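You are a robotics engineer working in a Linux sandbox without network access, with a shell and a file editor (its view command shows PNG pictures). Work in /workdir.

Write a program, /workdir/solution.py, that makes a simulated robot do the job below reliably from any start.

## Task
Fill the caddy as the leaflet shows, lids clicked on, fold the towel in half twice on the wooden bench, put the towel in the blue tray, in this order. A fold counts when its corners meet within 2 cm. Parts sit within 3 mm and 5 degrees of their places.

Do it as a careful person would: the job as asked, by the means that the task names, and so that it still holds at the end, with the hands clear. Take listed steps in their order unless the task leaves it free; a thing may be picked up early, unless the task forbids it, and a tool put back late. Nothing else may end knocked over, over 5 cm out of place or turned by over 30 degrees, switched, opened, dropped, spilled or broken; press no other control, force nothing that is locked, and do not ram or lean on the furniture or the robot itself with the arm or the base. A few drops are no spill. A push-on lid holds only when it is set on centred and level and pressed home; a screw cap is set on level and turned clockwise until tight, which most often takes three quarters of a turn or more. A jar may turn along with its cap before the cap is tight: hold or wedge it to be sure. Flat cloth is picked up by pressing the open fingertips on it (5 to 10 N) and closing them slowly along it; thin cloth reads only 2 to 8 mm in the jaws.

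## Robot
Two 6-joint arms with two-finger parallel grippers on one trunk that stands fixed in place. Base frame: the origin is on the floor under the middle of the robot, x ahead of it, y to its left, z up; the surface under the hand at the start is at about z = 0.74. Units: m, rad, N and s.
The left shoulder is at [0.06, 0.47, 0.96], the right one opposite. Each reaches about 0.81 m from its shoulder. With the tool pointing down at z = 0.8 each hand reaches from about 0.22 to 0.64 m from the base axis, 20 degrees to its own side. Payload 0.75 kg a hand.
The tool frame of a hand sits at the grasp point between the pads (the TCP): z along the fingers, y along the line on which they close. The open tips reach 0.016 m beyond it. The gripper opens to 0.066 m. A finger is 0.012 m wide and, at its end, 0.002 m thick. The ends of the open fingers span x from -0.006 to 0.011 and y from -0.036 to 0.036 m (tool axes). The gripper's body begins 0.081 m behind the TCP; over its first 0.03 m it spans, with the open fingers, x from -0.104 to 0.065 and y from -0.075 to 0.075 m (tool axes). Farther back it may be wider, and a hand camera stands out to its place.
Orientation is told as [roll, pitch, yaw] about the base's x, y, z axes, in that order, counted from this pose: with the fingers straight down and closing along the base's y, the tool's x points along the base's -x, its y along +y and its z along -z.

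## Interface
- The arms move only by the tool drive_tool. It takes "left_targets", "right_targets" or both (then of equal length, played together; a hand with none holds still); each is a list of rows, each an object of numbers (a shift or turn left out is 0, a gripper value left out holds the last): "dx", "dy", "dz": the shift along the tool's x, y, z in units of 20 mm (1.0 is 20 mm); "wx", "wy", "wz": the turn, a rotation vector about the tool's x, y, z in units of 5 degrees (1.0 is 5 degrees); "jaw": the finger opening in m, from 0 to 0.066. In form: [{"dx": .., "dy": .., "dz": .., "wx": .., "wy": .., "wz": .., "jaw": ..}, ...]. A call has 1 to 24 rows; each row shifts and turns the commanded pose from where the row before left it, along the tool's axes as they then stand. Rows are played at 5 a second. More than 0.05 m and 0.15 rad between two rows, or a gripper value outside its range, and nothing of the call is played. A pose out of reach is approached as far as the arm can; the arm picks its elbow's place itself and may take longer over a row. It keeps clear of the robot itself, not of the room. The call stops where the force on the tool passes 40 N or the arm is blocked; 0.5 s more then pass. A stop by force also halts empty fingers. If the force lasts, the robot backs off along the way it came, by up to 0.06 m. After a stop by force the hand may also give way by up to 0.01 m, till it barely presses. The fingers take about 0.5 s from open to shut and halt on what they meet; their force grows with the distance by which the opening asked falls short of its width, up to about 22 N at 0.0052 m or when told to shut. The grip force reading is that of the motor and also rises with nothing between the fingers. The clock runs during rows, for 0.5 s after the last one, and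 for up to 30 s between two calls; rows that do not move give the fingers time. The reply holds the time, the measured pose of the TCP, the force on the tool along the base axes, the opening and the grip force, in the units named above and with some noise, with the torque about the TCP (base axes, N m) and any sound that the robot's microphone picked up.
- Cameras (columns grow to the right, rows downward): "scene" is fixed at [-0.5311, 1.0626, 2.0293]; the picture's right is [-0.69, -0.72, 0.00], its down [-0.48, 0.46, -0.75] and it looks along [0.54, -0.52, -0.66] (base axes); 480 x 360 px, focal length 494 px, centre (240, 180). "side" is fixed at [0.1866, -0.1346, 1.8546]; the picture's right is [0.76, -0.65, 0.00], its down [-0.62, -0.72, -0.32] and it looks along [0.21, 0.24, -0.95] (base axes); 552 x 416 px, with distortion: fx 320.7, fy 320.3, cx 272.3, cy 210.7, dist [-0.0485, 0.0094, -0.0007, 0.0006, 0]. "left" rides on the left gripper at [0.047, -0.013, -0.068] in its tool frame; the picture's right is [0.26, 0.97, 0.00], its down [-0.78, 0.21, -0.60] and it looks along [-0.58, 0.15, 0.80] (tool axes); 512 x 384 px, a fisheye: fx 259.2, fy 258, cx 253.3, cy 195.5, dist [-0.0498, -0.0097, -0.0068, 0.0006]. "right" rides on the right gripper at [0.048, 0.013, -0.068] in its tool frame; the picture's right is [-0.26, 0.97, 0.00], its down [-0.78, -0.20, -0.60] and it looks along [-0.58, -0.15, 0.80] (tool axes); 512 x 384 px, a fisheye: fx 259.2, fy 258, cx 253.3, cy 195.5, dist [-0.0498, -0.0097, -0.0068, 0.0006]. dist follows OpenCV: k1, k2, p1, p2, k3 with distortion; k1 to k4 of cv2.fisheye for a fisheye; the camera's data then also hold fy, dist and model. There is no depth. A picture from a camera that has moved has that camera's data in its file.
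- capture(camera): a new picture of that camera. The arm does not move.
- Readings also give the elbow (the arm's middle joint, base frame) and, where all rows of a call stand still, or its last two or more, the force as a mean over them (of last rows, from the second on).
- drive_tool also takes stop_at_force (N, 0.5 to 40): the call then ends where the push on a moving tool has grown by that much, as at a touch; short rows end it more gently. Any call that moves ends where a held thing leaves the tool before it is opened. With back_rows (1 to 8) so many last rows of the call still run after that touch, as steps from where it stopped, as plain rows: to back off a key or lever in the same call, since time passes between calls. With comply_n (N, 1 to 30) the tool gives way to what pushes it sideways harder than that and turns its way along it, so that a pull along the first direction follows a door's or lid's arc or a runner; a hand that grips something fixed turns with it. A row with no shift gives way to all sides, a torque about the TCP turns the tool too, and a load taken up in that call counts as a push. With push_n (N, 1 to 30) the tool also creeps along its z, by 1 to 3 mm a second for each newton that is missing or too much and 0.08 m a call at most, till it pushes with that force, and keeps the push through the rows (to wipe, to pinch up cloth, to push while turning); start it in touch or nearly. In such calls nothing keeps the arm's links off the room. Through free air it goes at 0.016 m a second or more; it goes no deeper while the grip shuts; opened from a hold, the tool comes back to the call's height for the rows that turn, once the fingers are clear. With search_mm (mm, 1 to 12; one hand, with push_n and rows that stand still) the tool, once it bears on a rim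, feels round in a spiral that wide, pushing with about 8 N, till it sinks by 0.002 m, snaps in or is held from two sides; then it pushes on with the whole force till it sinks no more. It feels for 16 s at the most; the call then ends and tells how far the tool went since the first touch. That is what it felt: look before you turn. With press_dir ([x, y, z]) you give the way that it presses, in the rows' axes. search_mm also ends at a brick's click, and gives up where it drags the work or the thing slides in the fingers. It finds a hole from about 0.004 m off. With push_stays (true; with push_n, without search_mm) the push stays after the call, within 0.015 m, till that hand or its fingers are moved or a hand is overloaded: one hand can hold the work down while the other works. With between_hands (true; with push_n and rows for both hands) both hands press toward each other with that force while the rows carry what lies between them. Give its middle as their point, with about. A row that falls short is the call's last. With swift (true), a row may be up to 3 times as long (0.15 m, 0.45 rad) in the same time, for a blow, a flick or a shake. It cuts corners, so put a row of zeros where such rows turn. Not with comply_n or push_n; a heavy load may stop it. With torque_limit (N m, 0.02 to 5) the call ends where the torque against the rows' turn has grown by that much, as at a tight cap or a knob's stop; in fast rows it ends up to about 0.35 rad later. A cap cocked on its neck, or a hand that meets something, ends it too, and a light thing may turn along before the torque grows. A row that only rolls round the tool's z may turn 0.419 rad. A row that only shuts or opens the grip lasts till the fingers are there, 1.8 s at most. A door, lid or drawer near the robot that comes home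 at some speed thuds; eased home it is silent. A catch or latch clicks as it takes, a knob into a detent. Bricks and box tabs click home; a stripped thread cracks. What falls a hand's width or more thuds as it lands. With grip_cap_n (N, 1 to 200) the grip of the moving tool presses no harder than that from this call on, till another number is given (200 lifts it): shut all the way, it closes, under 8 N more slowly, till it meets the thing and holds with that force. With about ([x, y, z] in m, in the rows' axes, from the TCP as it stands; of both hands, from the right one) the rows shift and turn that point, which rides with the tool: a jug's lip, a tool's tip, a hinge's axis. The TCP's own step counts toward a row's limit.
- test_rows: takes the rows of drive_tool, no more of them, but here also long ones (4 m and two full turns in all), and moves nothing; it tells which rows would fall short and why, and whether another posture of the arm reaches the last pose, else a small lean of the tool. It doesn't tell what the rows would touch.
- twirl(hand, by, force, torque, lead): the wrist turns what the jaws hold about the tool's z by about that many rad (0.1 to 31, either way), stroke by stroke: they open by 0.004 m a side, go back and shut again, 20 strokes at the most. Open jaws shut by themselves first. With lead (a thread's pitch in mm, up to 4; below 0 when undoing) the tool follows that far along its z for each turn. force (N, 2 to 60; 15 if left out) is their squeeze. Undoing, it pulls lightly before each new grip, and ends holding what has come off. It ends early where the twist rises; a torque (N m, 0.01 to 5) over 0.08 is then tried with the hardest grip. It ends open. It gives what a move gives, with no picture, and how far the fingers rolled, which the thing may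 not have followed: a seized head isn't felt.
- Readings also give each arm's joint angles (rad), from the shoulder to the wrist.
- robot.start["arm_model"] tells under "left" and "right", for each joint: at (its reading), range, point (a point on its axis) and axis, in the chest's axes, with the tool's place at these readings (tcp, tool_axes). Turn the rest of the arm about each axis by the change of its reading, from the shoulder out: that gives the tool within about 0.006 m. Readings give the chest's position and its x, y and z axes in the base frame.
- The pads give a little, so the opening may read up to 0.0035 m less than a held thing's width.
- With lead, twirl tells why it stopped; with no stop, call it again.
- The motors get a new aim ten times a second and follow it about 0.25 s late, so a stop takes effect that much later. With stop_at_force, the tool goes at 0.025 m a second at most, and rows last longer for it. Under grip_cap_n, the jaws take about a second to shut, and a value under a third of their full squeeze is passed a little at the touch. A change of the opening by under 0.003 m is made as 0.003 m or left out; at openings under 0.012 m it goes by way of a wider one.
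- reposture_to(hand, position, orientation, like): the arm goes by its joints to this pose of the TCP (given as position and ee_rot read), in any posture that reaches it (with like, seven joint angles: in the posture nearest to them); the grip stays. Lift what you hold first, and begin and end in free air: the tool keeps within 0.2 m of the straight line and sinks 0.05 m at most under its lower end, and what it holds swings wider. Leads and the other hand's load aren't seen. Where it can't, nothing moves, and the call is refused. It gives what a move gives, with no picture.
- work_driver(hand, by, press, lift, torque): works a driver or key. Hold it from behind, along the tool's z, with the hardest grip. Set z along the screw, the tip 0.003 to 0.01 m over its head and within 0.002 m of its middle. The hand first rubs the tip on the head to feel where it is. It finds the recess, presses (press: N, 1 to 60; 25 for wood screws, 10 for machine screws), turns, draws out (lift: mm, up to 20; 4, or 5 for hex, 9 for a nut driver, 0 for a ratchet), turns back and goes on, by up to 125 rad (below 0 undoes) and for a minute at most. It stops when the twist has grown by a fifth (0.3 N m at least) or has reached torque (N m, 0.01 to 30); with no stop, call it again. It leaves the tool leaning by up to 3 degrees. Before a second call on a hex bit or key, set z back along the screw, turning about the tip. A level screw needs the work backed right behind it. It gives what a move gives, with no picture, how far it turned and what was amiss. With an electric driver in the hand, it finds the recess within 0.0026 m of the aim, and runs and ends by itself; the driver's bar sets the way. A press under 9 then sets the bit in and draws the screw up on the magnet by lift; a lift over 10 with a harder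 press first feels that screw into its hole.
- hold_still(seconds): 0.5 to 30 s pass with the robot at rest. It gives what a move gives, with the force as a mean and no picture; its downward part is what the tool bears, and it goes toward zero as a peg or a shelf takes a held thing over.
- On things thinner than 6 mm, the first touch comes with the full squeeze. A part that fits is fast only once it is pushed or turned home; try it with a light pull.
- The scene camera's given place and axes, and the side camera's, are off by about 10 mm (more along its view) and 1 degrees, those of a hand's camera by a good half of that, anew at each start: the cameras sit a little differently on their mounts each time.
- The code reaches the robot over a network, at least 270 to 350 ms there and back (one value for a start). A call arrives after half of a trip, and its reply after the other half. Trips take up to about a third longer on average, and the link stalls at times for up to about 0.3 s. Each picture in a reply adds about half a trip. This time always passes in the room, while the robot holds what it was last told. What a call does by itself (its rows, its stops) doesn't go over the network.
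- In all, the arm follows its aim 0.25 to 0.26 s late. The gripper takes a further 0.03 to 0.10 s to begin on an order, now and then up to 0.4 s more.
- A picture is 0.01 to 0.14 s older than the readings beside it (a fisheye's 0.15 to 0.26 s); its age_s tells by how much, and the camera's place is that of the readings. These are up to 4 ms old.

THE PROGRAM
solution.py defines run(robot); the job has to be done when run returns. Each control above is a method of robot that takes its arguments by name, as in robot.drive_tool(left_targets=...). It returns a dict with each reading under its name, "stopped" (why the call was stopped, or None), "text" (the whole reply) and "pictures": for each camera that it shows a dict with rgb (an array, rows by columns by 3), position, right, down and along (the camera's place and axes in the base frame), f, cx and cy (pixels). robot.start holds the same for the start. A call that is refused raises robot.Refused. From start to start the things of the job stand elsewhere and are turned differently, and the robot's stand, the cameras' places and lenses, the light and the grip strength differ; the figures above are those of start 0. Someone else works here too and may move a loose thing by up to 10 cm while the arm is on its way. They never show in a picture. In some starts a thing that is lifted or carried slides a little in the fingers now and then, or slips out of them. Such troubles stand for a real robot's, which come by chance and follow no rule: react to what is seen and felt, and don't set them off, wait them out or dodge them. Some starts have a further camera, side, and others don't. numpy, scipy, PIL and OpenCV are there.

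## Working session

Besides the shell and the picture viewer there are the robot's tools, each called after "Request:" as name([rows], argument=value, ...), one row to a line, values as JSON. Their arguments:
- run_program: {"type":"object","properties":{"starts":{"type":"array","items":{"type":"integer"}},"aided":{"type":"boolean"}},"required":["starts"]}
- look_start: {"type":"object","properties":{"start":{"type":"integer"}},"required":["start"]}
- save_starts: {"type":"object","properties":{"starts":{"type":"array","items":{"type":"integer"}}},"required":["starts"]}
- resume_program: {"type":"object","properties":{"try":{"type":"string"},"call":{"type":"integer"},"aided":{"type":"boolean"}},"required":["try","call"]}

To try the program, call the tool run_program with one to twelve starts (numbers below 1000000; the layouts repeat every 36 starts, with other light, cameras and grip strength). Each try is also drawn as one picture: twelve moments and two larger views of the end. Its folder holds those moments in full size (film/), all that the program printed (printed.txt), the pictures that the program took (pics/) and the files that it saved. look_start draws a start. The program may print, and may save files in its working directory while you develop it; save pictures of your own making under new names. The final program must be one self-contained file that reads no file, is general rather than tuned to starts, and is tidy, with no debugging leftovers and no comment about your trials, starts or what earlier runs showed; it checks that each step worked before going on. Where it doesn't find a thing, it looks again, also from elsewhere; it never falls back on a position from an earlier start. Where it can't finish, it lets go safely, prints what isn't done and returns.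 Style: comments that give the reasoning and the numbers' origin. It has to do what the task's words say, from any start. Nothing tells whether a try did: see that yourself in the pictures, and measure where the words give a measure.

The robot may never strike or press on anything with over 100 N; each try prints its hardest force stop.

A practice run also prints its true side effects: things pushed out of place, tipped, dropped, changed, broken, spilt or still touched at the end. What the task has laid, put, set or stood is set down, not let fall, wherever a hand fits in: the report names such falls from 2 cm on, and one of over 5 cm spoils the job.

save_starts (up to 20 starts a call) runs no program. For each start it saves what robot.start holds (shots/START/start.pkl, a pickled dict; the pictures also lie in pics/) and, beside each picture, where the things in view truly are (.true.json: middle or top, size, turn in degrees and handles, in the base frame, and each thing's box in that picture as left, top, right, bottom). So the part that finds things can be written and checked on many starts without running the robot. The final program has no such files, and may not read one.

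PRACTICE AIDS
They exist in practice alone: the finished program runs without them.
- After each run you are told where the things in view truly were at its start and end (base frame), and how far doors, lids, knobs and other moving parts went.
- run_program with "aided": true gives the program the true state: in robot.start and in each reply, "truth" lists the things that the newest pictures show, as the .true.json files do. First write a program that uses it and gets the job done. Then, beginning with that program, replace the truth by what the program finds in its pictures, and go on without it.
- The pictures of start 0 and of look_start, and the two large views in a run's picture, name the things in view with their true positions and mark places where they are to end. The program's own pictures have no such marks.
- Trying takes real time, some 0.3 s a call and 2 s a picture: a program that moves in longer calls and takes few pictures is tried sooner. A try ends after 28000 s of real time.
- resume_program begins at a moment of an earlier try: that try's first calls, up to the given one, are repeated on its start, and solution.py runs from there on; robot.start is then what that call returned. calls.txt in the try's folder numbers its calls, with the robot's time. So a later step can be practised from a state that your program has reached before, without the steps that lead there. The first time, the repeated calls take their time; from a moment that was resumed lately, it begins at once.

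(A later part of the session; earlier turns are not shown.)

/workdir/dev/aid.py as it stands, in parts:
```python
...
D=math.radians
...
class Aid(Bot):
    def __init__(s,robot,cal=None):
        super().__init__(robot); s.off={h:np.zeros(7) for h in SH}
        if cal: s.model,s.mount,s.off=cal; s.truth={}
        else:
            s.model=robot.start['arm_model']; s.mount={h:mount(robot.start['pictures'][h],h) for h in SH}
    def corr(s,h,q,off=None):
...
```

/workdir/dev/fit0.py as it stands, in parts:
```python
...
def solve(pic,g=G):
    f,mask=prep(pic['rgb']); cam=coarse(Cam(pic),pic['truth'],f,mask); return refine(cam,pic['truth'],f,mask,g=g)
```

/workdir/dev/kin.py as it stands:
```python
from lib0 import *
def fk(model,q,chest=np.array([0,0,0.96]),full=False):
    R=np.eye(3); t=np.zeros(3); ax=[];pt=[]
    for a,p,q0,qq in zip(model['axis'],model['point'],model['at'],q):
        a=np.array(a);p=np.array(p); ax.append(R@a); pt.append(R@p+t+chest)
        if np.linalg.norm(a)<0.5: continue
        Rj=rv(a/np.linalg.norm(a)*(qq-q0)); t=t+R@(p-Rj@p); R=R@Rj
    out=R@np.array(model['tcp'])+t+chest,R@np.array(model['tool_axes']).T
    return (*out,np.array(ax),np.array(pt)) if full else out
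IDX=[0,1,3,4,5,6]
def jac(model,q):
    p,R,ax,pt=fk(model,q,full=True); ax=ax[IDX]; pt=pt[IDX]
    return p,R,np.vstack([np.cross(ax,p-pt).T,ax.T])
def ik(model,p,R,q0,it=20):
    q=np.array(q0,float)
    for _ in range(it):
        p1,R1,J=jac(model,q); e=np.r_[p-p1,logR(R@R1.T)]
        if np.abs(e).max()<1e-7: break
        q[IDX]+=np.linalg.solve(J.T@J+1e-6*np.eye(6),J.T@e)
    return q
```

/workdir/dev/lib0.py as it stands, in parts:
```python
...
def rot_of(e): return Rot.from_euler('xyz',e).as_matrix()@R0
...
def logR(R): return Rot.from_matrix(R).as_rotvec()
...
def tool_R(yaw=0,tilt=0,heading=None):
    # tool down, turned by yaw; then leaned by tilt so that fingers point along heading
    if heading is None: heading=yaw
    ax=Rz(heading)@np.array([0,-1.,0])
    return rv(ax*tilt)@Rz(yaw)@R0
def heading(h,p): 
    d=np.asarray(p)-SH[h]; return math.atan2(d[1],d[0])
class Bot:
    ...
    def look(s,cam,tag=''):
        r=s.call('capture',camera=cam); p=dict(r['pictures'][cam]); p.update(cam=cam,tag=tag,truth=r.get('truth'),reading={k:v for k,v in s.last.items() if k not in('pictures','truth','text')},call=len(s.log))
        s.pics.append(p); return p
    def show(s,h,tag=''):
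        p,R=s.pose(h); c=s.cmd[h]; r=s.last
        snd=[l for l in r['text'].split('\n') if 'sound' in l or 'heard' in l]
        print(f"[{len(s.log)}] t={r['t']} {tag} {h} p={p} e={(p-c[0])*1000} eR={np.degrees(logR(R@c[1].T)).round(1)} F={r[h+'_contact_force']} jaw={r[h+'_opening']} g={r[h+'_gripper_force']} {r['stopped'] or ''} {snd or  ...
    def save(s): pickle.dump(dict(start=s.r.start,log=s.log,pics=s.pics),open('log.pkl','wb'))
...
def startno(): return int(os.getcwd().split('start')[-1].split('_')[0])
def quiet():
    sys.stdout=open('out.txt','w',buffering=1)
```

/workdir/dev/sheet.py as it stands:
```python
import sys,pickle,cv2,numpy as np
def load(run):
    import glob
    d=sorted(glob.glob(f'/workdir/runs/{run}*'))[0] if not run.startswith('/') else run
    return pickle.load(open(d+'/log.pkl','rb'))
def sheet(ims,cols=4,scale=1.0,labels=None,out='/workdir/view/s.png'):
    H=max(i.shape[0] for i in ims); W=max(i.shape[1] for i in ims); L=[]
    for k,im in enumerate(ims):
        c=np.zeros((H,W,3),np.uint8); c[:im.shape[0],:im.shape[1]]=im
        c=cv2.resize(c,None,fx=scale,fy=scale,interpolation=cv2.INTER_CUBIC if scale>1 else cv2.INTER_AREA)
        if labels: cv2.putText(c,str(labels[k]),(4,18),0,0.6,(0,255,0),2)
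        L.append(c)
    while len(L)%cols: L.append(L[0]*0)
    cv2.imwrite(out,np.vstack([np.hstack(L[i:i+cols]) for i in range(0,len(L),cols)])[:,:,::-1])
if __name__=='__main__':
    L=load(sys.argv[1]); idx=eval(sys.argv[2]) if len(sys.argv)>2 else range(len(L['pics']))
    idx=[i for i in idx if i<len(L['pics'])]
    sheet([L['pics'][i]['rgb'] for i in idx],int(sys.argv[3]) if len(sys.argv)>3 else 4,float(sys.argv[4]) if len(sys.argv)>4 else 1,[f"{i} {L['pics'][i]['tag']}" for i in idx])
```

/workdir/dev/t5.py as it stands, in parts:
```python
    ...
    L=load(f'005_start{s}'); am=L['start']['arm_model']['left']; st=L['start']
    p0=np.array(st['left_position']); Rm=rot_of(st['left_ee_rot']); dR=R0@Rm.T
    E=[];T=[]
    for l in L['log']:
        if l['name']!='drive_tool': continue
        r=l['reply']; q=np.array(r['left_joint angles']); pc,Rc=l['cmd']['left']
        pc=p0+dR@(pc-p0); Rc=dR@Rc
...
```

View /workdir/view/s.png

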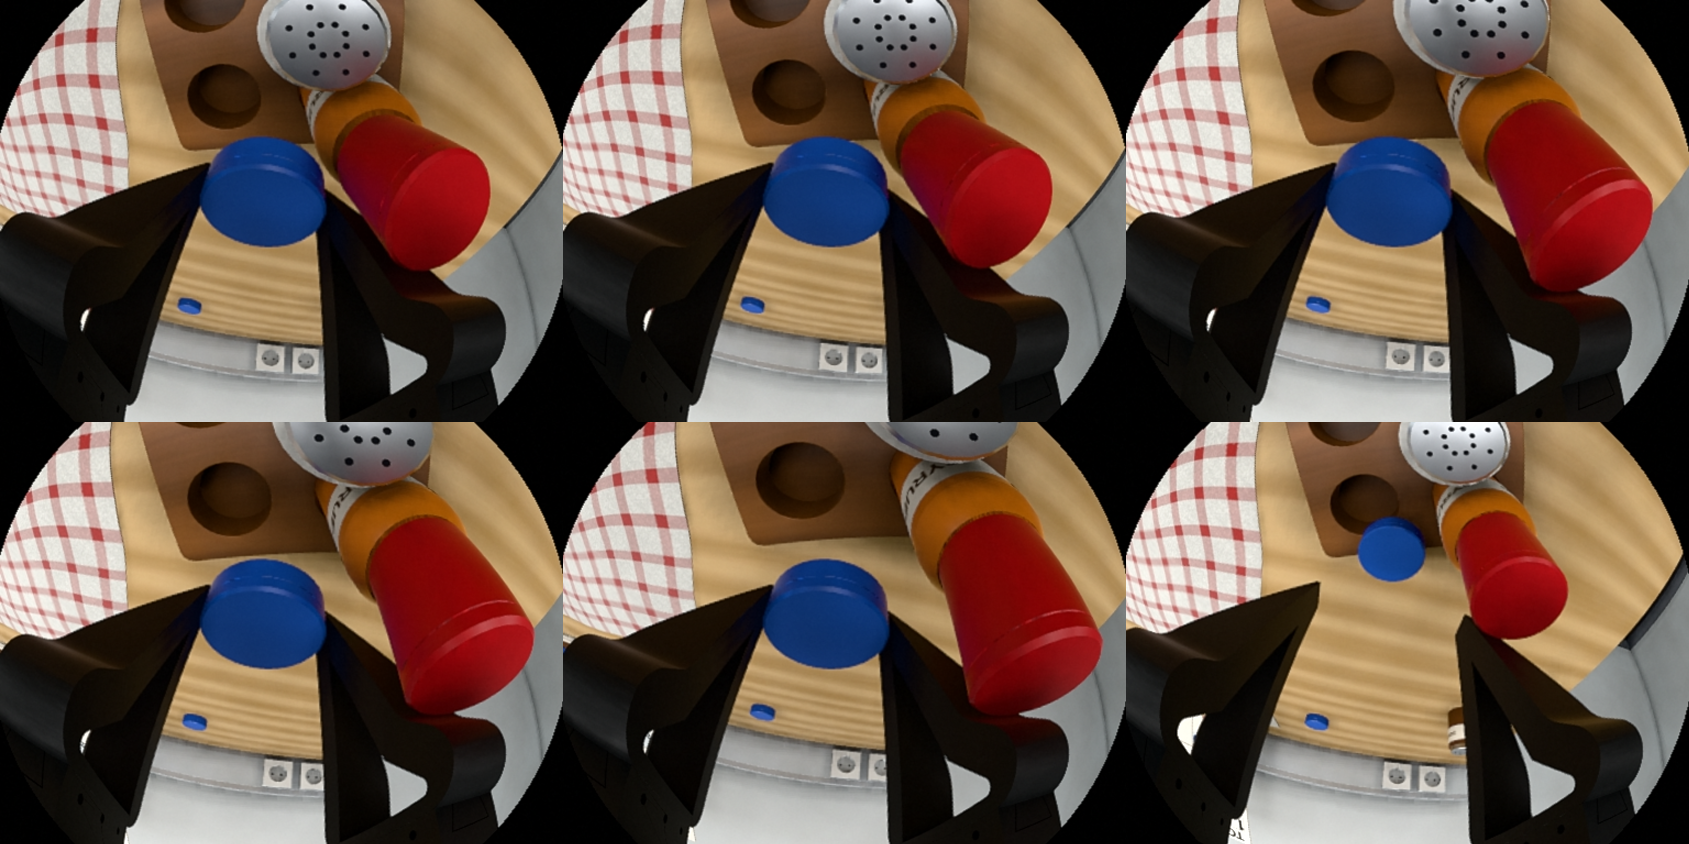

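View /workdir/runs/008_start108/film.png

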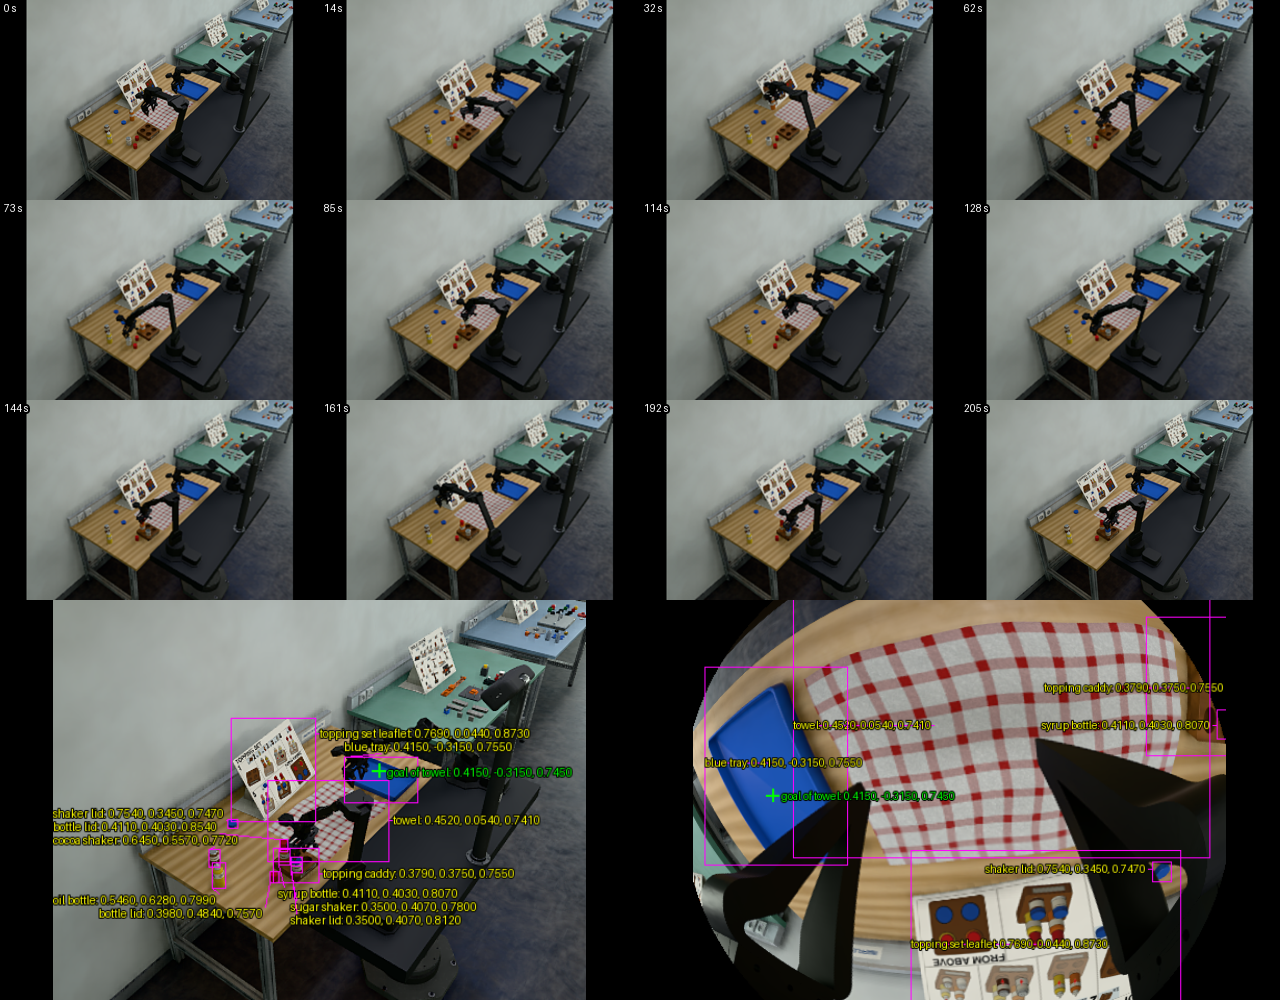

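```bash
cd /workdir; python3 - <<'E'
import sys; sys.path.insert(0,'dev')
from sheet import *
L=load('008_start108')
for i in range(110,122):
    r=L['log'][i]['reply']
    if L['log'][i]['name']!='capture': print(i+1,r['left_contact_force'],r['left_ft_torque'],[(t['name'][:8],t['centre'],t['tilt']) for t in r['truth'] if t['name'] in('topping caddy','syrup bottle','sugar shaker') or ('lid' in t['name'] and t['centre'][2]>0.76)])
E
cat > solution.py <<'E'
import sys; sys.path.insert(0,'/workdir/dev')
from aid import *
def run(robot):
    quiet(); b=Aid(robot); n=startno(); h='left'
    try:
        if n==0:
            for yaw in (0,-90,90):
                b.go('left',np.array([0.40,0.20,0.95]),tool_R(D(yaw)))
                # right hand looks at the left one from the side
                b.go('right',np.array([0.36,-0.06,1.0]),tool_R(D(90),D(65)),still=2); b.show('right'); b.look('right',f'yaw {yaw}')
            b.go('left',np.array([0.40,0.20,0.95]),tool_R(D(-90)),jaw=0.04); b.look('right','jaw40')
            b.go('left',np.array([0.40,0.20,0.95]),tool_R(D(-90)),jaw=0.0); b.look('right','jaw0')
        else:
            # press closed tips on the bare bench in steps, by position
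            for P,tilt in {36:[((0.27,0.55),0),((0.47,0.44),0)],72:[((0.30,0.50),20),((0.48,0.44),20)],108:[((0.48,0.44),40),((0.28,0.5),-15)]}[n]:
                R=tool_R(heading(h,P+(0,)),D(tilt)); b.go(h,np.r_[P,0.97],R,jaw=0.0); b.go(h,np.r_[P,0.79],R); print('---',P,tilt)
                for k in list(range(16))+list(range(14,-1,-1)):
                    b.go(h,np.r_[P,0.775-0.004*k],R); b.show(h,f'z={0.775-0.004*k:.3f}')
                    if b.last['stopped']: break
                    if b.last[h+'_contact_force'][2]>30 and k<15:
                        for kk in range(k-1,-1,-1): b.go(h,np.r_[P,0.775-0.004*kk],R); b.show(h,f'z={0.775-0.004*kk:.3f}')
                        break
                b.go(h,np.r_[P,0.97],R)
    finally: b.save()
E
```

```text
112 [8.0, -3.4, 13.7] [0.01, 0.24, 0.02] [('topping ', [0.379, 0.375, 0.755], 0), ('syrup bo', [0.411, 0.403, 0.807], 0), ('sugar sh', [0.348, 0.408, 0.781], 5), ('bottle l', [0.411, 0.403, 0.854], 0), ('shaker l', [0.351, 0.404, 0.825], 18)]
114 [5.0, -2.9, 4.5] [-0.1, -0.02, 0.02] [('topping ', [0.379, 0.375, 0.755], 0), ('syrup bo', [0.411, 0.403, 0.807], 0), ('sugar sh', [0.347, 0.408, 0.782], 8), ('bottle l', [0.411, 0.403, 0.854], 0), ('shaker l', [0.345, 0.407, 0.824], 15)]
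116 [1.8, -1.3, 17.9] [0.11, 0.23, -0.02] [('topping ', [0.379, 0.375, 0.755], 0), ('syrup bo', [0.411, 0.403, 0.807], 0), ('sugar sh', [0.348, 0.408, 0.781], 5), ('bottle l', [0.411, 0.404, 0.854], 0), ('shaker l', [0.348, 0.407, 0.82], 3)]
118 [-2.4, -0.4, 31.0] [0.49, 0.32, 0.07] [('topping ', [0.379, 0.375, 0.755], 0), ('syrup bo', [0.411, 0.403, 0.807], 0), ('sugar sh', [0.351, 0.408, 0.78], 1), ('bottle l', [0.411, 0.404, 0.854], 0), ('shaker l', [0.355, 0.406, 0.816], 7)]
120 [-2.0, -2.2, 28.5] [0.6, 0.09, 0.18] [('topping ', [0.379, 0.375, 0.755], 0), ('syrup bo', [0.411, 0.404, 0.807], 0), ('sugar sh', [0.35, 0.41, 0.781], 5), ('bottle l', [0.411, 0.404, 0.854], 0), ('shaker l', [0.355, 0.41, 0.818], 6)]
121 [-1.0, 0.2, -4.9] [-0.04, -0.12, 0.04] [('topping ', [0.379, 0.375, 0.755], 0), ('syrup bo', [0.411, 0.403, 0.807], 0), ('sugar sh', [0.35, 0.407, 0.78], 0), ('bottle l', [0.411, 0.403, 0.854], 0), ('shaker l', [0.35, 0.407, 0.812], 0)]
```

Request:
run_program(starts=[0,36,72,108], aided=true)

```text
start 0: the program ran to its end; ended at 32 s after 15 calls; force stops 0; side effects: none; picture: runs/009_start0/film.png
truly, at the start (base frame, m): topping caddy middle [0.378, 0.372, 0.755], turned -93.0 degrees; syrup bottle middle [0.579, 0.334, 0.799], turned -173.0 degrees; oil bottle middle [0.547, 0.628, 0.799], turned -78.0 degrees; sugar shaker middle [0.42, 0.554, 0.772], turned -99.0 degrees; cocoa shaker middle [0.645, 0.557, 0.772], turned 7.0 degrees; bottle lid middle [0.398, 0.484, 0.757], turned -155.0 degrees; bottle lid middle [0.356, 0.554, 0.757], turned 43.0 degrees; shaker lid middle [0.754, 0.345, 0.747], turned -170.0 degrees; shaker lid middle [0.609, 0.406, 0.747], turned -11.0 degrees; towel middle [0.452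, 0.054, 0.741], its own corners [[0.286, -0.179, 0.741], [0.604, -0.183, 0.741], [0.611, 0.279, 0.741], [0.294, 0.282, 0.743]], 100% lying open; wooden bench top [0.56, 0.05, 0.74], turned -90.0 degrees; blue tray top [0.415, -0.315, 0.745], turned -90.0 degrees; blue tray middle [0.415, -0.315, 0.755], turned -90.0 degrees
truly, at the end (base frame, m): topping caddy middle [0.378, 0.372, 0.755], turned -93.0 degrees; syrup bottle middle [0.579, 0.334, 0.799], turned -173.0 degrees; oil bottle middle [0.547, 0.628, 0.799], turned -78.0 degrees; sugar shaker middle [0.42, 0.554, 0.772], turned -99.0 degrees; cocoa shaker middle [0.645, 0.557, 0.772], turned 7.0 degrees; bottle lid middle [0.398, 0.484, 0.757], turned -155.0 degrees; bottle lid middle [0.356, 0.554, 0.757], turned 43.0 degrees; shaker lid middle [0.754, 0.345, 0.747], turned -170.0 degrees; shaker lid middle [0.609, 0.406, 0.747], turned -11.0 degrees; towel middle [0.452, 0.054, 0.741], its own corners [[0.286, -0.179, 0.741], [0.604, -0.183, 0.741], [0.611, 0.279, 0.741], [0.294, 0.282, 0.743]], 100% lying open; wooden bench top [0.56, 0.05, 0.74], turned -90.0 degrees; blue tray top [0.415, -0.315, 0.745], turned -90.0 degrees; blue tray middle [0.415, -0.315, 0.755], turned -90.0 degrees; topping set leaflet middle [0.769, 0.044, 0.873], turned -84.0 degrees

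start 36: the program ran to its end; ended at 40 s after 27 calls; force stops 2, the hardest at 43 N; side effects: none; picture: runs/009_start36/film.png
truly, at the start (base frame, m): topping caddy middle [0.378, 0.372, 0.755], turned -93.0 degrees; syrup bottle middle [0.579, 0.334, 0.799], turned -173.0 degrees; oil bottle middle [0.546, 0.628, 0.799], turned -78.0 degrees; sugar shaker middle [0.42, 0.554, 0.772], turned -99.0 degrees; cocoa shaker middle [0.645, 0.557, 0.772], turned 7.0 degrees; bottle lid middle [0.398, 0.484, 0.757], turned -155.0 degrees; bottle lid middle [0.355, 0.554, 0.757], turned 43.0 degrees; shaker lid middle [0.754, 0.345, 0.747], turned -170.0 degrees; shaker lid middle [0.609, 0.406, 0.747], turned -11.0 degrees; towel middle [0.452, 0.054, 0.741], its own corners [[0.286, -0.179, 0.741], [0.604, -0.183, 0.741], [0.611, 0.279, 0.741], [0.294, 0.282, 0.743]], 100% lying open; wooden bench top [0.56, 0.05, 0.74], turned -90.0 degrees; blue tray top [0.415, -0.315, 0.745], turned -90.0 degrees; blue tray middle [0.415, -0.315, 0.755], turned -90.0 degrees
truly, at the end (base frame, m): topping caddy middle [0.378, 0.372, 0.755], turned -93.0 degrees; syrup bottle middle [0.579, 0.334, 0.799], turned -173.0 degrees; oil bottle middle [0.546, 0.628, 0.799], turned -78.0 degrees; sugar shaker middle [0.42, 0.554, 0.772], turned -99.0 degrees; cocoa shaker middle [0.645, 0.557, 0.772], turned 7.0 degrees; bottle lid middle [0.398, 0.484, 0.757], turned -155.0 degrees; bottle lid middle [0.355, 0.554, 0.757], turned 43.0 degrees; shaker lid middle [0.754, 0.345, 0.747], turned -170.0 degrees; shaker lid middle [0.609, 0.406, 0.747], turned -11.0 degrees; towel middle [0.452, 0.054, 0.741], its own corners [[0.286, -0.179, 0.741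], [0.604, -0.183, 0.741], [0.611, 0.279, 0.741], [0.294, 0.282, 0.743]], 100% lying open; wooden bench top [0.56, 0.05, 0.74], turned -90.0 degrees; blue tray top [0.415, -0.315, 0.745], turned -90.0 degrees; blue tray middle [0.415, -0.315, 0.755], turned -90.0 degrees

start 72: the program ran to its end; ended at 46 s after 34 calls; force stops 1, the hardest at 46 N; side effects: none; picture: runs/009_start72/film.png
truly, at the start (base frame, m): topping caddy middle [0.378, 0.372, 0.755], turned -93.0 degrees; syrup bottle middle [0.579, 0.334, 0.799], turned -173.0 degrees; oil bottle middle [0.546, 0.628, 0.799], turned -78.0 degrees; sugar shaker middle [0.42, 0.554, 0.772], turned -99.0 degrees; cocoa shaker middle [0.645, 0.557, 0.772], turned 7.0 degrees; bottle lid middle [0.398, 0.484, 0.757], turned -155.0 degrees; bottle lid middle [0.355, 0.554, 0.757], turned 43.0 degrees; shaker lid middle [0.754, 0.345, 0.747], turned -170.0 degrees; shaker lid middle [0.609, 0.406, 0.747], turned -11.0 degrees; towel middle [0.452, 0.054, 0.741], its own corners [[0.286, -0.179, 0.741], [0.604, -0.183, 0.741], [0.611, 0.279, 0.741], [0.294, 0.282, 0.743]], 100% lying open; wooden bench top [0.56, 0.05, 0.74], turned -90.0 degrees; blue tray top [0.415, -0.315, 0.745], turned -90.0 degrees; blue tray middle [0.415, -0.315, 0.755], turned -90.0 degrees
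truly, at the end (base frame, m): topping caddy middle [0.378, 0.372, 0.755], turned -93.0 degrees; syrup bottle middle [0.579, 0.334, 0.799], turned -173.0 degrees; oil bottle middle [0.546, 0.628, 0.799], turned -78.0 degrees; sugar shaker middle [0.42, 0.554, 0.772], turned -99.0 degrees; cocoa shaker middle [0.645, 0.557, 0.772], turned 7.0 degrees; bottle lid middle [0.398, 0.484, 0.757], turned -155.0 degrees; bottle lid middle [0.355, 0.554, 0.757], turned 43.0 degrees; shaker lid middle [0.754, 0.345, 0.747], turned -170.0 degrees; shaker lid middle [0.609, 0.406, 0.747], turned -11.0 degrees; towel middle [0.452, 0.054, 0.741], its own corners [[0.286, -0.179, 0.741], [0.604, -0.183, 0.741], [0.611, 0.279, 0.741], [0.294, 0.282, 0.743]], 100% lying open; wooden bench top [0.56, 0.05, 0.74], turned -90.0 degrees; blue tray top [0.415, -0.315, 0.745], turned -90.0 degrees; blue tray middle [0.415, -0.315, 0.755], turned -90.0 degrees

start 108: the program ran to its end; ended at 54 s after 36 calls; force stops 1, the hardest at 50 N; side effects: none; picture: runs/009_start108/film.png
truly, at the start (base frame, m): topping caddy middle [0.378, 0.372, 0.755], turned -93.0 degrees; syrup bottle middle [0.579, 0.334, 0.799], turned -173.0 degrees; oil bottle middle [0.546, 0.628, 0.799], turned -78.0 degrees; sugar shaker middle [0.42, 0.554, 0.772], turned -99.0 degrees; cocoa shaker middle [0.645, 0.557, 0.772], turned 7.0 degrees; bottle lid middle [0.398, 0.484, 0.757], turned -155.0 degrees; bottle lid middle [0.355, 0.554, 0.757], turned 43.0 degrees; shaker lid middle [0.754, 0.345, 0.747], turned -170.0 degrees; shaker lid middle [0.609, 0.406, 0.747], turned -11.0 degrees; towel middle [0.452, 0.054, 0.741], its own corners [[0.286, -0.179, 0.741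], [0.604, -0.183, 0.741], [0.611, 0.279, 0.741], [0.294, 0.282, 0.743]], 100% lying open; wooden bench top [0.56, 0.05, 0.74], turned -90.0 degrees; blue tray top [0.415, -0.315, 0.745], turned -90.0 degrees; blue tray middle [0.415, -0.315, 0.755], turned -90.0 degrees; topping set leaflet middle [0.769, 0.044, 0.873], turned -84.0 degrees
truly, at the end (base frame, m): topping caddy middle [0.378, 0.372, 0.755], turned -93.0 degrees; syrup bottle middle [0.579, 0.334, 0.799], turned -173.0 degrees; oil bottle middle [0.546, 0.628, 0.799], turned -78.0 degrees; sugar shaker middle [0.42, 0.554, 0.772], turned -99.0 degrees; cocoa shaker middle [0.645, 0.557, 0.772], turned 7.0 degrees; bottle lid middle [0.398, 0.484, 0.757], turned -155.0 degrees; bottle lid middle [0.355, 0.554, 0.757], turned 43.0 degrees; shaker lid middle [0.754, 0.345, 0.747], turned -170.0 degrees; shaker lid middle [0.609, 0.406, 0.747], turned -11.0 degrees; towel middle [0.452, 0.054, 0.741], its own corners [[0.286, -0.179, 0.741], [0.604, -0.183, 0.741], [0.611, 0.279, 0.741], [0.294, 0.282, 0.743]], 100% lying open; wooden bench top [0.56, 0.05, 0.74], turned -90.0 degrees; blue tray top [0.415, -0.315, 0.745], turned -90.0 degrees; blue tray middle [0.415, -0.315, 0.755], turned -90.0 degrees; topping set leaflet middle [0.769, 0.044, 0.873], turned -84.0 degrees
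```

```bash
cd /workdir; for s in 36 72 108; do cut -c1-260 runs/009_start$s/out.txt; done; python3 dev/sheet.py 009_start0 'range(5)' 3 1.2
```

```text
--- (0.27, 0.55) 0
[3] t=5.5 z=0.775 left p=[0.2755 0.551  0.7771] e=[5.5 1.  2.1] eR=[ 0.  -0.6  0.3] F=[2.1, 0.3, 3.6] jaw=0.0 g=25.8  
[4] t=6.8 z=0.771 left p=[0.275  0.5506 0.7736] e=[5.  0.6 2.6] eR=[ 0.  -0.6  0.3] F=[1.1, 0.8, 3.5] jaw=0.0 g=25.6  
[5] t=8.0 z=0.767 left p=[0.2751 0.5507 0.7698] e=[5.1 0.7 2.8] eR=[ 0.  -0.6  0.3] F=[1.3, 0.7, 3.4] jaw=0.0 g=26.2  
[6] t=9.3 z=0.763 left p=[0.275  0.5508 0.7659] e=[5.  0.8 2.9] eR=[ 0.  -0.6  0.3] F=[0.7, 0.6, 3.2] jaw=0.0 g=26.5  
[7] t=10.5 z=0.759 left p=[0.2748 0.5504 0.7615] e=[4.8 0.4 2.5] eR=[ 0.  -0.6  0.3] F=[0.1, 1.5, 3.4] jaw=0.0 g=26.2  
[8] t=11.8 z=0.755 left p=[0.2747 0.5502 0.7578] e=[4.7 0.2 2.8] eR=[ 0.  -0.5  0.3] F=[0.2, 1.2, 2.6] jaw=0.0 g=25.7  
[9] t=13.0 z=0.751 left p=[0.2744 0.5504 0.7561] e=[4.4 0.4 5.1] eR=[ 0.  -0.5  0.3] F=[-3.7, 1.4, 22.3] jaw=0.0 g=25.9  
STOPPED stopped in row 2 (left hand): the force on the tool passed its limit at 43 N (the readings are from after the stop); the commanded pose is now the measured one
[10] t=14.3 z=0.747 left p=[0.275  0.5488 0.7564] e=[ 5.  -1.2  9.4] eR=[-0.1 -0.6  0.2] F=[0.0, -1.8, 5.2] jaw=0.0 g=0.1 stopped in row 2 (left hand): the force on the tool passed its limit at 43 N (the readings are from after the stop); the commanded pose is
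--- (0.47, 0.44) 0
[14] t=22.2 z=0.775 left p=[0.4761 0.4443 0.7862] e=[ 6.1  4.3 11.2] eR=[ 0.4 -0.7  0.8] F=[0.5, 1.7, 3.2] jaw=0.0 g=0.1  
[15] t=23.5 z=0.771 left p=[0.476  0.444  0.7832] e=[ 6.   4.  12.2] eR=[ 0.4 -0.7  0.8] F=[1.5, -0.2, 3.1] jaw=0.0 g=0.1  
[16] t=24.8 z=0.767 left p=[0.4758 0.4441 0.7795] e=[ 5.8  4.1 12.5] eR=[ 0.4 -0.7  0.8] F=[1.2, 0.3, 3.5] jaw=0.0 g=0.0  
[17] t=26.0 z=0.763 left p=[0.4758 0.4441 0.7757] e=[ 5.8  4.1 12.7] eR=[ 0.4 -0.7  0.8] F=[1.1, 0.0, 2.7] jaw=0.0 g=0.0  
[18] t=27.2 z=0.759 left p=[0.4755 0.4441 0.7713] e=[ 5.5  4.1 12.3] eR=[ 0.4 -0.7  0.7] F=[1.1, -0.1, 2.7] jaw=0.0 g=0.1  
[19] t=28.5 z=0.755 left p=[0.4754 0.4442 0.7675] e=[ 5.4  4.2 12.5] eR=[ 0.4 -0.7  0.7] F=[1.4, -0.5, 3.2] jaw=0.0 g=0.0  
[20] t=29.7 z=0.751 left p=[0.4744 0.444  0.7625] e=[ 4.4  4.  11.5] eR=[ 0.4 -0.5  0.7] F=[-1.5, 1.9, 2.8] jaw=0.0 g=0.0  
[21] t=31.0 z=0.747 left p=[0.4741 0.4441 0.7581] e=[ 4.1  4.1 11.1] eR=[ 0.4 -0.4  0.7] F=[-1.4, 0.5, 3.4] jaw=0.0 g=0.0  
[22] t=32.2 z=0.743 left p=[0.4741 0.444  0.7562] e=[ 4.1  4.  13.2] eR=[ 0.4 -0.4  0.7] F=[-4.2, 0.3, 7.4] jaw=0.0 g=0.1  
[23] t=33.5 z=0.739 left p=[0.4743 0.444  0.756 ] e=[ 4.3  4.  17. ] eR=[ 0.5 -0.4  0.7] F=[-7.6, -0.2, 16.4] jaw=0.0 g=0.4  
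[24] t=34.7 z=0.735 left p=[0.4744 0.4441 0.7559] e=[ 4.4  4.1 20.9] eR=[ 0.5 -0.5  0.7] F=[-7.7, 0.9, 21.8] jaw=0.0 g=0.5  
[25] t=36.0 z=0.731 left p=[0.4745 0.4441 0.7558] e=[ 4.5  4.1 24.8] eR=[ 0.5 -0.5  0.6] F=[-15.3, 1.4, 28.6] jaw=0.0 g=0.3  
STOPPED stopped in row 2 (left hand): the force on the tool passed its limit at 40 N (the readings are from after the stop); the commanded pose is now the measured one
[26] t=37.3 z=0.727 left p=[0.4741 0.444  0.7562] e=[ 4.1  4.  29.2] eR=[ 0.5 -0.4  0.7] F=[-1.2, 0.2, 2.0] jaw=0.0 g=0.0 stopped in row 2 (left hand): the force on the tool passed its limit at 40 N (the readings are from after the stop); the commanded pose is
--- (0.3, 0.5) 20
[3] t=5.4 z=0.775 left p=[0.3038 0.4984 0.7777] e=[ 3.8 -1.6  2.7] eR=[ 0.1 -0.6 -0.3] F=[1.0, -0.5, 3.6] jaw=0.0 g=16.7  
[4] t=6.6 z=0.771 left p=[0.3037 0.4984 0.774 ] e=[ 3.7 -1.6  3. ] eR=[-0.  -0.6 -0.1] F=[1.9, 1.1, 2.5] jaw=0.0 g=16.4  
[5] t=7.8 z=0.767 left p=[0.3025 0.4986 0.769 ] e=[ 2.5 -1.4  2. ] eR=[ 0.  -0.3 -0.1] F=[-2.2, -1.1, 3.7] jaw=0.0 g=16.9  
[6] t=9.0 z=0.763 left p=[0.3018 0.4986 0.7643] e=[ 1.8 -1.4  1.3] eR=[ 0.  -0.1 -0.4] F=[-2.1, -2.0, 4.2] jaw=0.0 g=16.4  
[7] t=10.2 z=0.759 left p=[0.3018 0.4986 0.761 ] e=[ 1.8 -1.4  2. ] eR=[ 0.  -0.1 -0.4] F=[-2.5, -0.7, 4.2] jaw=0.0 g=16.4  
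[8] t=11.4 z=0.755 left p=[0.3017 0.4987 0.7574] e=[ 1.7 -1.3  2.4] eR=[-0.1 -0.2 -0.1] F=[-6.7, -0.5, 16.5] jaw=0.0 g=16.3  
STOPPED stopped in row 2 (left hand): the force on the tool passed its limit at 46 N (the readings are from after the stop); the commanded pose is now the measured one
[9] t=12.7 z=0.751 left p=[0.3018 0.4986 0.7574] e=[ 1.8 -1.4  6.4] eR=[-0.  -0.6  0.1] F=[-4.4, -1.1, 11.9] jaw=0.0 g=0.1 stopped in row 2 (left hand): the force on the tool passed its limit at 46 N (the readings are from after the stop); the commanded pose i
--- (0.48, 0.44) 20
[13] t=20.1 z=0.775 left p=[0.4844 0.4406 0.7841] e=[4.4 0.6 9.1] eR=[ 0.1 -0.6  0.1] F=[1.5, -0.1, 3.4] jaw=0.0 g=0.0  
[14] t=21.3 z=0.771 left p=[0.484  0.4403 0.7801] e=[4.  0.3 9.1] eR=[ 0.1 -0.5  0.1] F=[1.4, -0.3, 3.6] jaw=0.0 g=0.1  
[15] t=22.5 z=0.767 left p=[0.4838 0.4403 0.7764] e=[3.8 0.3 9.4] eR=[ 0.1 -0.6  0.1] F=[1.1, 0.4, 2.5] jaw=0.0 g=0.1  
[16] t=23.7 z=0.763 left p=[0.4837 0.4401 0.7722] e=[3.7 0.1 9.2] eR=[ 0.1 -0.5  0.1] F=[2.0, -0.4, 3.4] jaw=0.0 g=0.1  
[17] t=24.9 z=0.759 left p=[0.4827 0.4405 0.7681] e=[2.7 0.5 9.1] eR=[ 0.1 -0.4  0.1] F=[-0.4, -1.2, 2.1] jaw=0.0 g=0.0  
[18] t=26.1 z=0.755 left p=[0.4831 0.4404 0.7648] e=[3.1 0.4 9.8] eR=[ 0.1 -0.5  0.1] F=[1.0, -0.4, 3.0] jaw=0.0 g=0.1  
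[19] t=27.3 z=0.751 left p=[0.4822 0.4405 0.7596] e=[2.2 0.5 8.6] eR=[ 0.1 -0.4  0.2] F=[-0.7, -0.4, 3.4] jaw=0.0 g=0.0  
[20] t=28.5 z=0.747 left p=[0.4826 0.4405 0.7575] e=[ 2.6  0.5 10.5] eR=[ 0.1 -0.5  0.1] F=[-0.7, 0.3, 5.9] jaw=0.0 g=0.1  
[21] t=29.7 z=0.743 left p=[0.4828 0.4406 0.7573] e=[ 2.8  0.6 14.3] eR=[ 0.1 -0.7  0.1] F=[-5.4, 0.6, 15.7] jaw=0.0003 g=0.6  
[22] t=30.9 z=0.739 left p=[0.4829 0.4406 0.7571] e=[ 2.9  0.6 18.1] eR=[ 0.  -0.9  0.1] F=[-9.0, 2.0, 23.5] jaw=0.0003 g=0.3  
[23] t=32.1 z=0.735 left p=[0.483  0.4407 0.757 ] e=[ 3.   0.7 22. ] eR=[ 0.1 -1.1  0.2] F=[-15.5, 2.4, 34.3] jaw=0.0003 g=0.6  
[24] t=33.3 z=0.739 left p=[0.4828 0.4406 0.7571] e=[ 2.8  0.6 18.1] eR=[ 0.1 -1.   0.1] F=[-11.9, 0.8, 23.8] jaw=0.0003 g=1.2  
[25] t=34.5 z=0.743 left p=[0.4827 0.4405 0.7573] e=[ 2.7  0.5 14.3] eR=[ 0.  -1.   0.1] F=[-10.3, 1.1, 17.0] jaw=0.0003 g=0.2  
[26] t=35.7 z=0.747 left p=[0.4825 0.4404 0.7574] e=[ 2.5  0.4 10.4] eR=[ 0.  -0.9  0. ] F=[-2.9, 0.4, 9.0] jaw=0.0 g=0.0  
[27] t=36.9 z=0.751 left p=[0.4824 0.4404 0.7576] e=[2.4 0.4 6.6] eR=[ 0.1 -0.7  0. ] F=[0.7, -0.3, 0.8] jaw=0.0 g=0.8  
[28] t=38.1 z=0.755 left p=[0.4803 0.4406 0.7577] e=[0.3 0.6 2.7] eR=[ 0.1 -0.  -0. ] F=[3.9, -0.3, -1.8] jaw=0.0 g=0.1  
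[29] t=39.4 z=0.759 left p=[0.4791 0.4405 0.7589] e=[-0.9  0.5 -0.1] eR=[ 0.2  0.3 -0. ] F=[5.8, -1.3, -5.6] jaw=0.0 g=0.1  
[30] t=40.5 z=0.763 left p=[0.4787 0.4406 0.7631] e=[-1.3  0.6  0.1] eR=[ 0.2  0.4 -0. ] F=[5.9, -0.1, -6.3] jaw=0.0 g=0.1  
[31] t=41.7 z=0.767 left p=[0.4788 0.4403 0.7679] e=[-1.2  0.3  0.9] eR=[ 0.2  0.4 -0. ] F=[6.0, 1.5, -4.8] jaw=0.0 g=0.2  
[32] t=42.9 z=0.771 left p=[0.4784 0.4404 0.7707] e=[-1.6  0.4 -0.3] eR=[ 0.3  0.5 -0. ] F=[5.8, 0.3, -5.3] jaw=0.0 g=0.1  
[33] t=44.1 z=0.775 left p=[0.4776 0.4404 0.7749] e=[-2.4  0.4 -0.1] eR=[ 0.2  0.7 -0. ] F=[4.3, 0.1, -4.8] jaw=0.0 g=0.0  
--- (0.48, 0.44) 40
[3] t=6.3 z=0.775 left p=[0.4836 0.44   0.7793] e=[3.6 0.  4.3] eR=[-0.2 -0.3  0.1] F=[1.9, 1.2, 3.1] jaw=0.0 g=24.7  
[4] t=7.6 z=0.771 left p=[0.4828 0.4405 0.7755] e=[2.8 0.5 4.5] eR=[-0.3 -0.1  0.3] F=[0.3, 1.1, 3.1] jaw=0.0 g=24.7  
[5] t=8.9 z=0.767 left p=[0.4816 0.4406 0.7695] e=[1.6 0.6 2.5] eR=[-0.3  0.1  0.3] F=[-1.6, 1.0, 4.1] jaw=0.0 g=25.3  
[6] t=10.2 z=0.763 left p=[0.4806 0.4406 0.764 ] e=[0.6 0.6 1. ] eR=[-0.3  0.2  0.4] F=[-2.2, 1.4, 3.5] jaw=0.0 g=24.9  
[7] t=11.6 z=0.759 left p=[0.48   0.4408 0.7607] e=[0.  0.8 1.7] eR=[-0.3  0.3  0.4] F=[-2.4, 1.3, 4.0] jaw=0.0 g=25.1  
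[8] t=12.9 z=0.755 left p=[0.4796 0.4408 0.757 ] e=[-0.4  0.8  2. ] eR=[-0.4  0.3  0.4] F=[-5.3, -0.2, 7.5] jaw=0.0 g=25.0  
[9] t=14.2 z=0.751 left p=[0.4804 0.4406 0.7568] e=[0.4 0.6 5.8] eR=[-0.3 -0.1  0.4] F=[-14.3, 0.7, 19.5] jaw=0.0 g=24.5  
[10] t=15.4 z=0.747 left p=[0.4809 0.4406 0.7565] e=[0.9 0.6 9.5] eR=[-0.4 -0.3  0.4] F=[-20.2, 2.3, 27.6] jaw=0.0 g=24.8  
STOPPED stopped in row 2 (left hand): the force on the tool passed its limit at 50 N (the readings are from after the stop); the commanded pose is now the measured one
[11] t=16.6 z=0.743 left p=[0.4815 0.4379 0.7572] e=[ 1.5 -2.1 14.2] eR=[-0.3 -0.5  0. ] F=[-0.6, -1.3, 0.4] jaw=0.0 g=0.1 stopped in row 2 (left hand): the force on the tool passed its limit at 50 N (the readings are from after the stop); the commanded pose i
--- (0.28, 0.5) -15
[15] t=25.0 z=0.775 left p=[0.2847 0.5003 0.7882] e=[ 4.7  0.3 13.2] eR=[-0.4 -1.2  0.7] F=[1.9, 1.2, 2.6] jaw=0.0 g=0.1  
[16] t=26.3 z=0.771 left p=[0.2848 0.5001 0.7843] e=[ 4.8  0.1 13.3] eR=[-0.4 -1.2  0.7] F=[1.3, 1.5, 2.4] jaw=0.0 g=0.0  
[17] t=27.6 z=0.767 left p=[0.2845 0.5001 0.7808] e=[ 4.5  0.1 13.8] eR=[-0.4 -1.3  0.7] F=[1.3, 0.8, 2.8] jaw=0.0 g=0.0  
[18] t=28.9 z=0.763 left p=[0.2841 0.5001 0.7761] e=[ 4.1  0.1 13.1] eR=[-0.4 -1.1  0.7] F=[0.0, 0.9, 2.5] jaw=0.0 g=0.1  
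[19] t=30.2 z=0.759 left p=[0.2843 0.4997 0.7717] e=[ 4.3 -0.3 12.7] eR=[-0.4 -1.1  0.7] F=[0.1, 0.3, 3.2] jaw=0.0 g=0.0  
[20] t=31.5 z=0.755 left p=[0.2844 0.4999 0.7676] e=[ 4.4 -0.1 12.6] eR=[-0.4 -1.2  0.7] F=[1.8, 0.1, 2.4] jaw=0.0 g=0.0  
[21] t=32.8 z=0.751 left p=[0.2843 0.4998 0.7646] e=[ 4.3 -0.2 13.6] eR=[-0.4 -1.2  0.7] F=[1.7, 0.4, 2.5] jaw=0.0 g=0.0  
[22] t=34.1 z=0.747 left p=[0.2844 0.5    0.7606] e=[ 4.4  0.  13.6] eR=[-0.4 -1.3  0.5] F=[1.1, 0.7, 2.2] jaw=0.0 g=0.1  
[23] t=35.5 z=0.743 left p=[0.2826 0.4996 0.7565] e=[ 2.6 -0.4 13.5] eR=[-0.4 -0.9  0.6] F=[-0.4, 0.4, 6.0] jaw=0.0 g=0.4  
[24] t=36.7 z=0.739 left p=[0.2828 0.4996 0.7562] e=[ 2.8 -0.4 17.2] eR=[-0.4 -1.   0.5] F=[-4.1, 0.7, 23.1] jaw=0.0003 g=1.4  
[25] t=38.1 z=0.735 left p=[0.2829 0.4998 0.7561] e=[ 2.9 -0.2 21.1] eR=[-0.4 -1.   0.5] F=[-4.7, 0.7, 36.7] jaw=0.0003 g=0.5  
[26] t=39.4 z=0.739 left p=[0.2828 0.4998 0.7561] e=[ 2.8 -0.2 17.1] eR=[-0.4 -1.   0.5] F=[-2.7, -0.5, 30.0] jaw=0.0003 g=0.6  
[27] t=40.7 z=0.743 left p=[0.2827 0.4996 0.7563] e=[ 2.7 -0.4 13.3] eR=[-0.5 -1.   0.5] F=[0.0, -0.1, 12.5] jaw=0.0003 g=0.8  
[28] t=42.1 z=0.747 left p=[0.2826 0.4996 0.7565] e=[ 2.6 -0.4  9.5] eR=[-0.5 -0.9  0.5] F=[0.1, 0.3, -0.1] jaw=0.0 g=0.0  
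[29] t=43.5 z=0.751 left p=[0.2804 0.4991 0.7589] e=[ 0.4 -0.9  7.9] eR=[-0.6 -0.3  0.5] F=[2.6, 0.5, -7.4] jaw=0.0 g=0.0  
[30] t=44.7 z=0.755 left p=[0.2805 0.4991 0.7633] e=[ 0.5 -0.9  8.3] eR=[-0.6 -0.3  0.5] F=[2.0, 0.8, -5.1] jaw=0.0 g=0.1  
[31] t=46.0 z=0.759 left p=[0.2801 0.4989 0.7677] e=[ 0.1 -1.1  8.7] eR=[-0.6 -0.2  0.5] F=[2.0, 0.3, -5.4] jaw=0.0 g=0.1  
[32] t=47.3 z=0.763 left p=[0.2811 0.499  0.7717] e=[ 1.1 -1.   8.7] eR=[-0.6 -0.4  0.5] F=[3.9, 1.2, -5.7] jaw=0.0 g=0.0  
[33] t=48.7 z=0.767 left p=[0.2806 0.4989 0.7755] e=[ 0.6 -1.1  8.5] eR=[-0.6 -0.4  0.4] F=[3.2, 0.2, -4.4] jaw=0.0 g=0.1  
[34] t=50.0 z=0.771 left p=[0.2804 0.4987 0.7797] e=[ 0.4 -1.3  8.7] eR=[-0.7 -0.4  0.5] F=[4.0, 0.3, -4.6] jaw=0.0 g=0.0  
[35] t=51.3 z=0.775 left p=[0.28   0.4987 0.7839] e=[ 0.  -1.3  8.9] eR=[-0.7 -0.4  0.5] F=[3.0, 1.4, -5.7] jaw=0.0 g=0.1  
```

View /workdir/view/s.png

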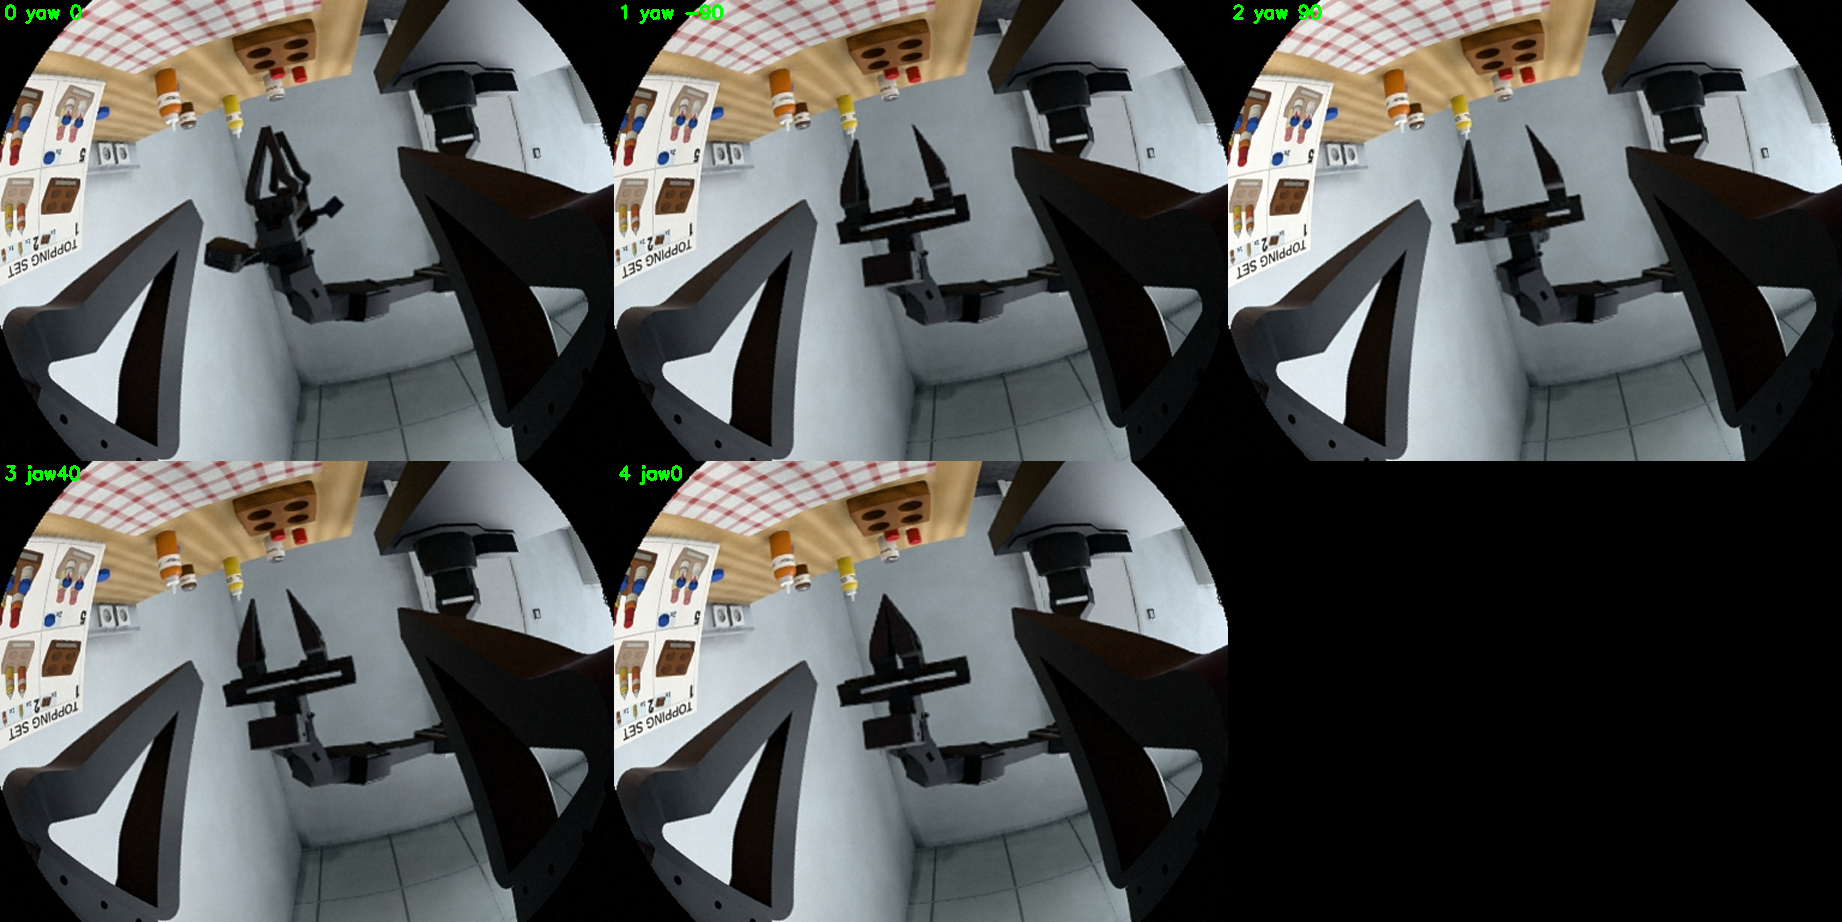

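```bash
cd /workdir; cat > dev/k1.py <<'E'
from aid import *
from sheet import load
X=[];Y=[];Q=[]
for run in('009_start36','009_start72','009_start108','007_start0','007_start36','007_start108','005_start0'):
    L=load(run); m=L['start']['arm_model']['left']
    for e in L['log']:
        r=e['reply']
        if r['stopped']: break
        if e['name']!='drive_tool': continue
        q=np.array(r['left_joint angles']); p0,R0_,J=jac(m,q); p=np.array(r['left_position']); R=rot_of(r['left_ee_rot']); c=e['cmd']['left']
        dq=np.linalg.solve(J,np.r_[c[0]-p,logR(c[1]@R.T)]); F=r.get('left_mean force') or r['left_contact_force']
        X.append(dq); Y.append(-J.T@np.r_[r['left_contact_force'],r['left_ft_torque']]); Q.append(q)
X=np.array(X);Y=np.array(Y)
import matplotlib; matplotlib.use('Agg'); import matplotlib.pyplot as plt
f,a=plt.subplots(2,3,figsize=(15,8))
for j in range(6):
    a.flat[j].plot(np.degrees(X[:,j]),Y[:,j],'.'); a.flat[j].grid(); print(j,np.polyfit(X[:,j],Y[:,j],1))
plt.savefig('/workdir/view/s.png')
E
cd dev; python3 k1.py 2>&1 | tail -8
```

```text
Traceback (most recent call last):
  File "/workdir/dev/k1.py", line 14, in <module>
    import matplotlib; matplotlib.use('Agg'); import matplotlib.pyplot as plt
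    ^^^^^^^^^^^^^^^^^
ModuleNotFoundError: No module named 'matplotlib'
```

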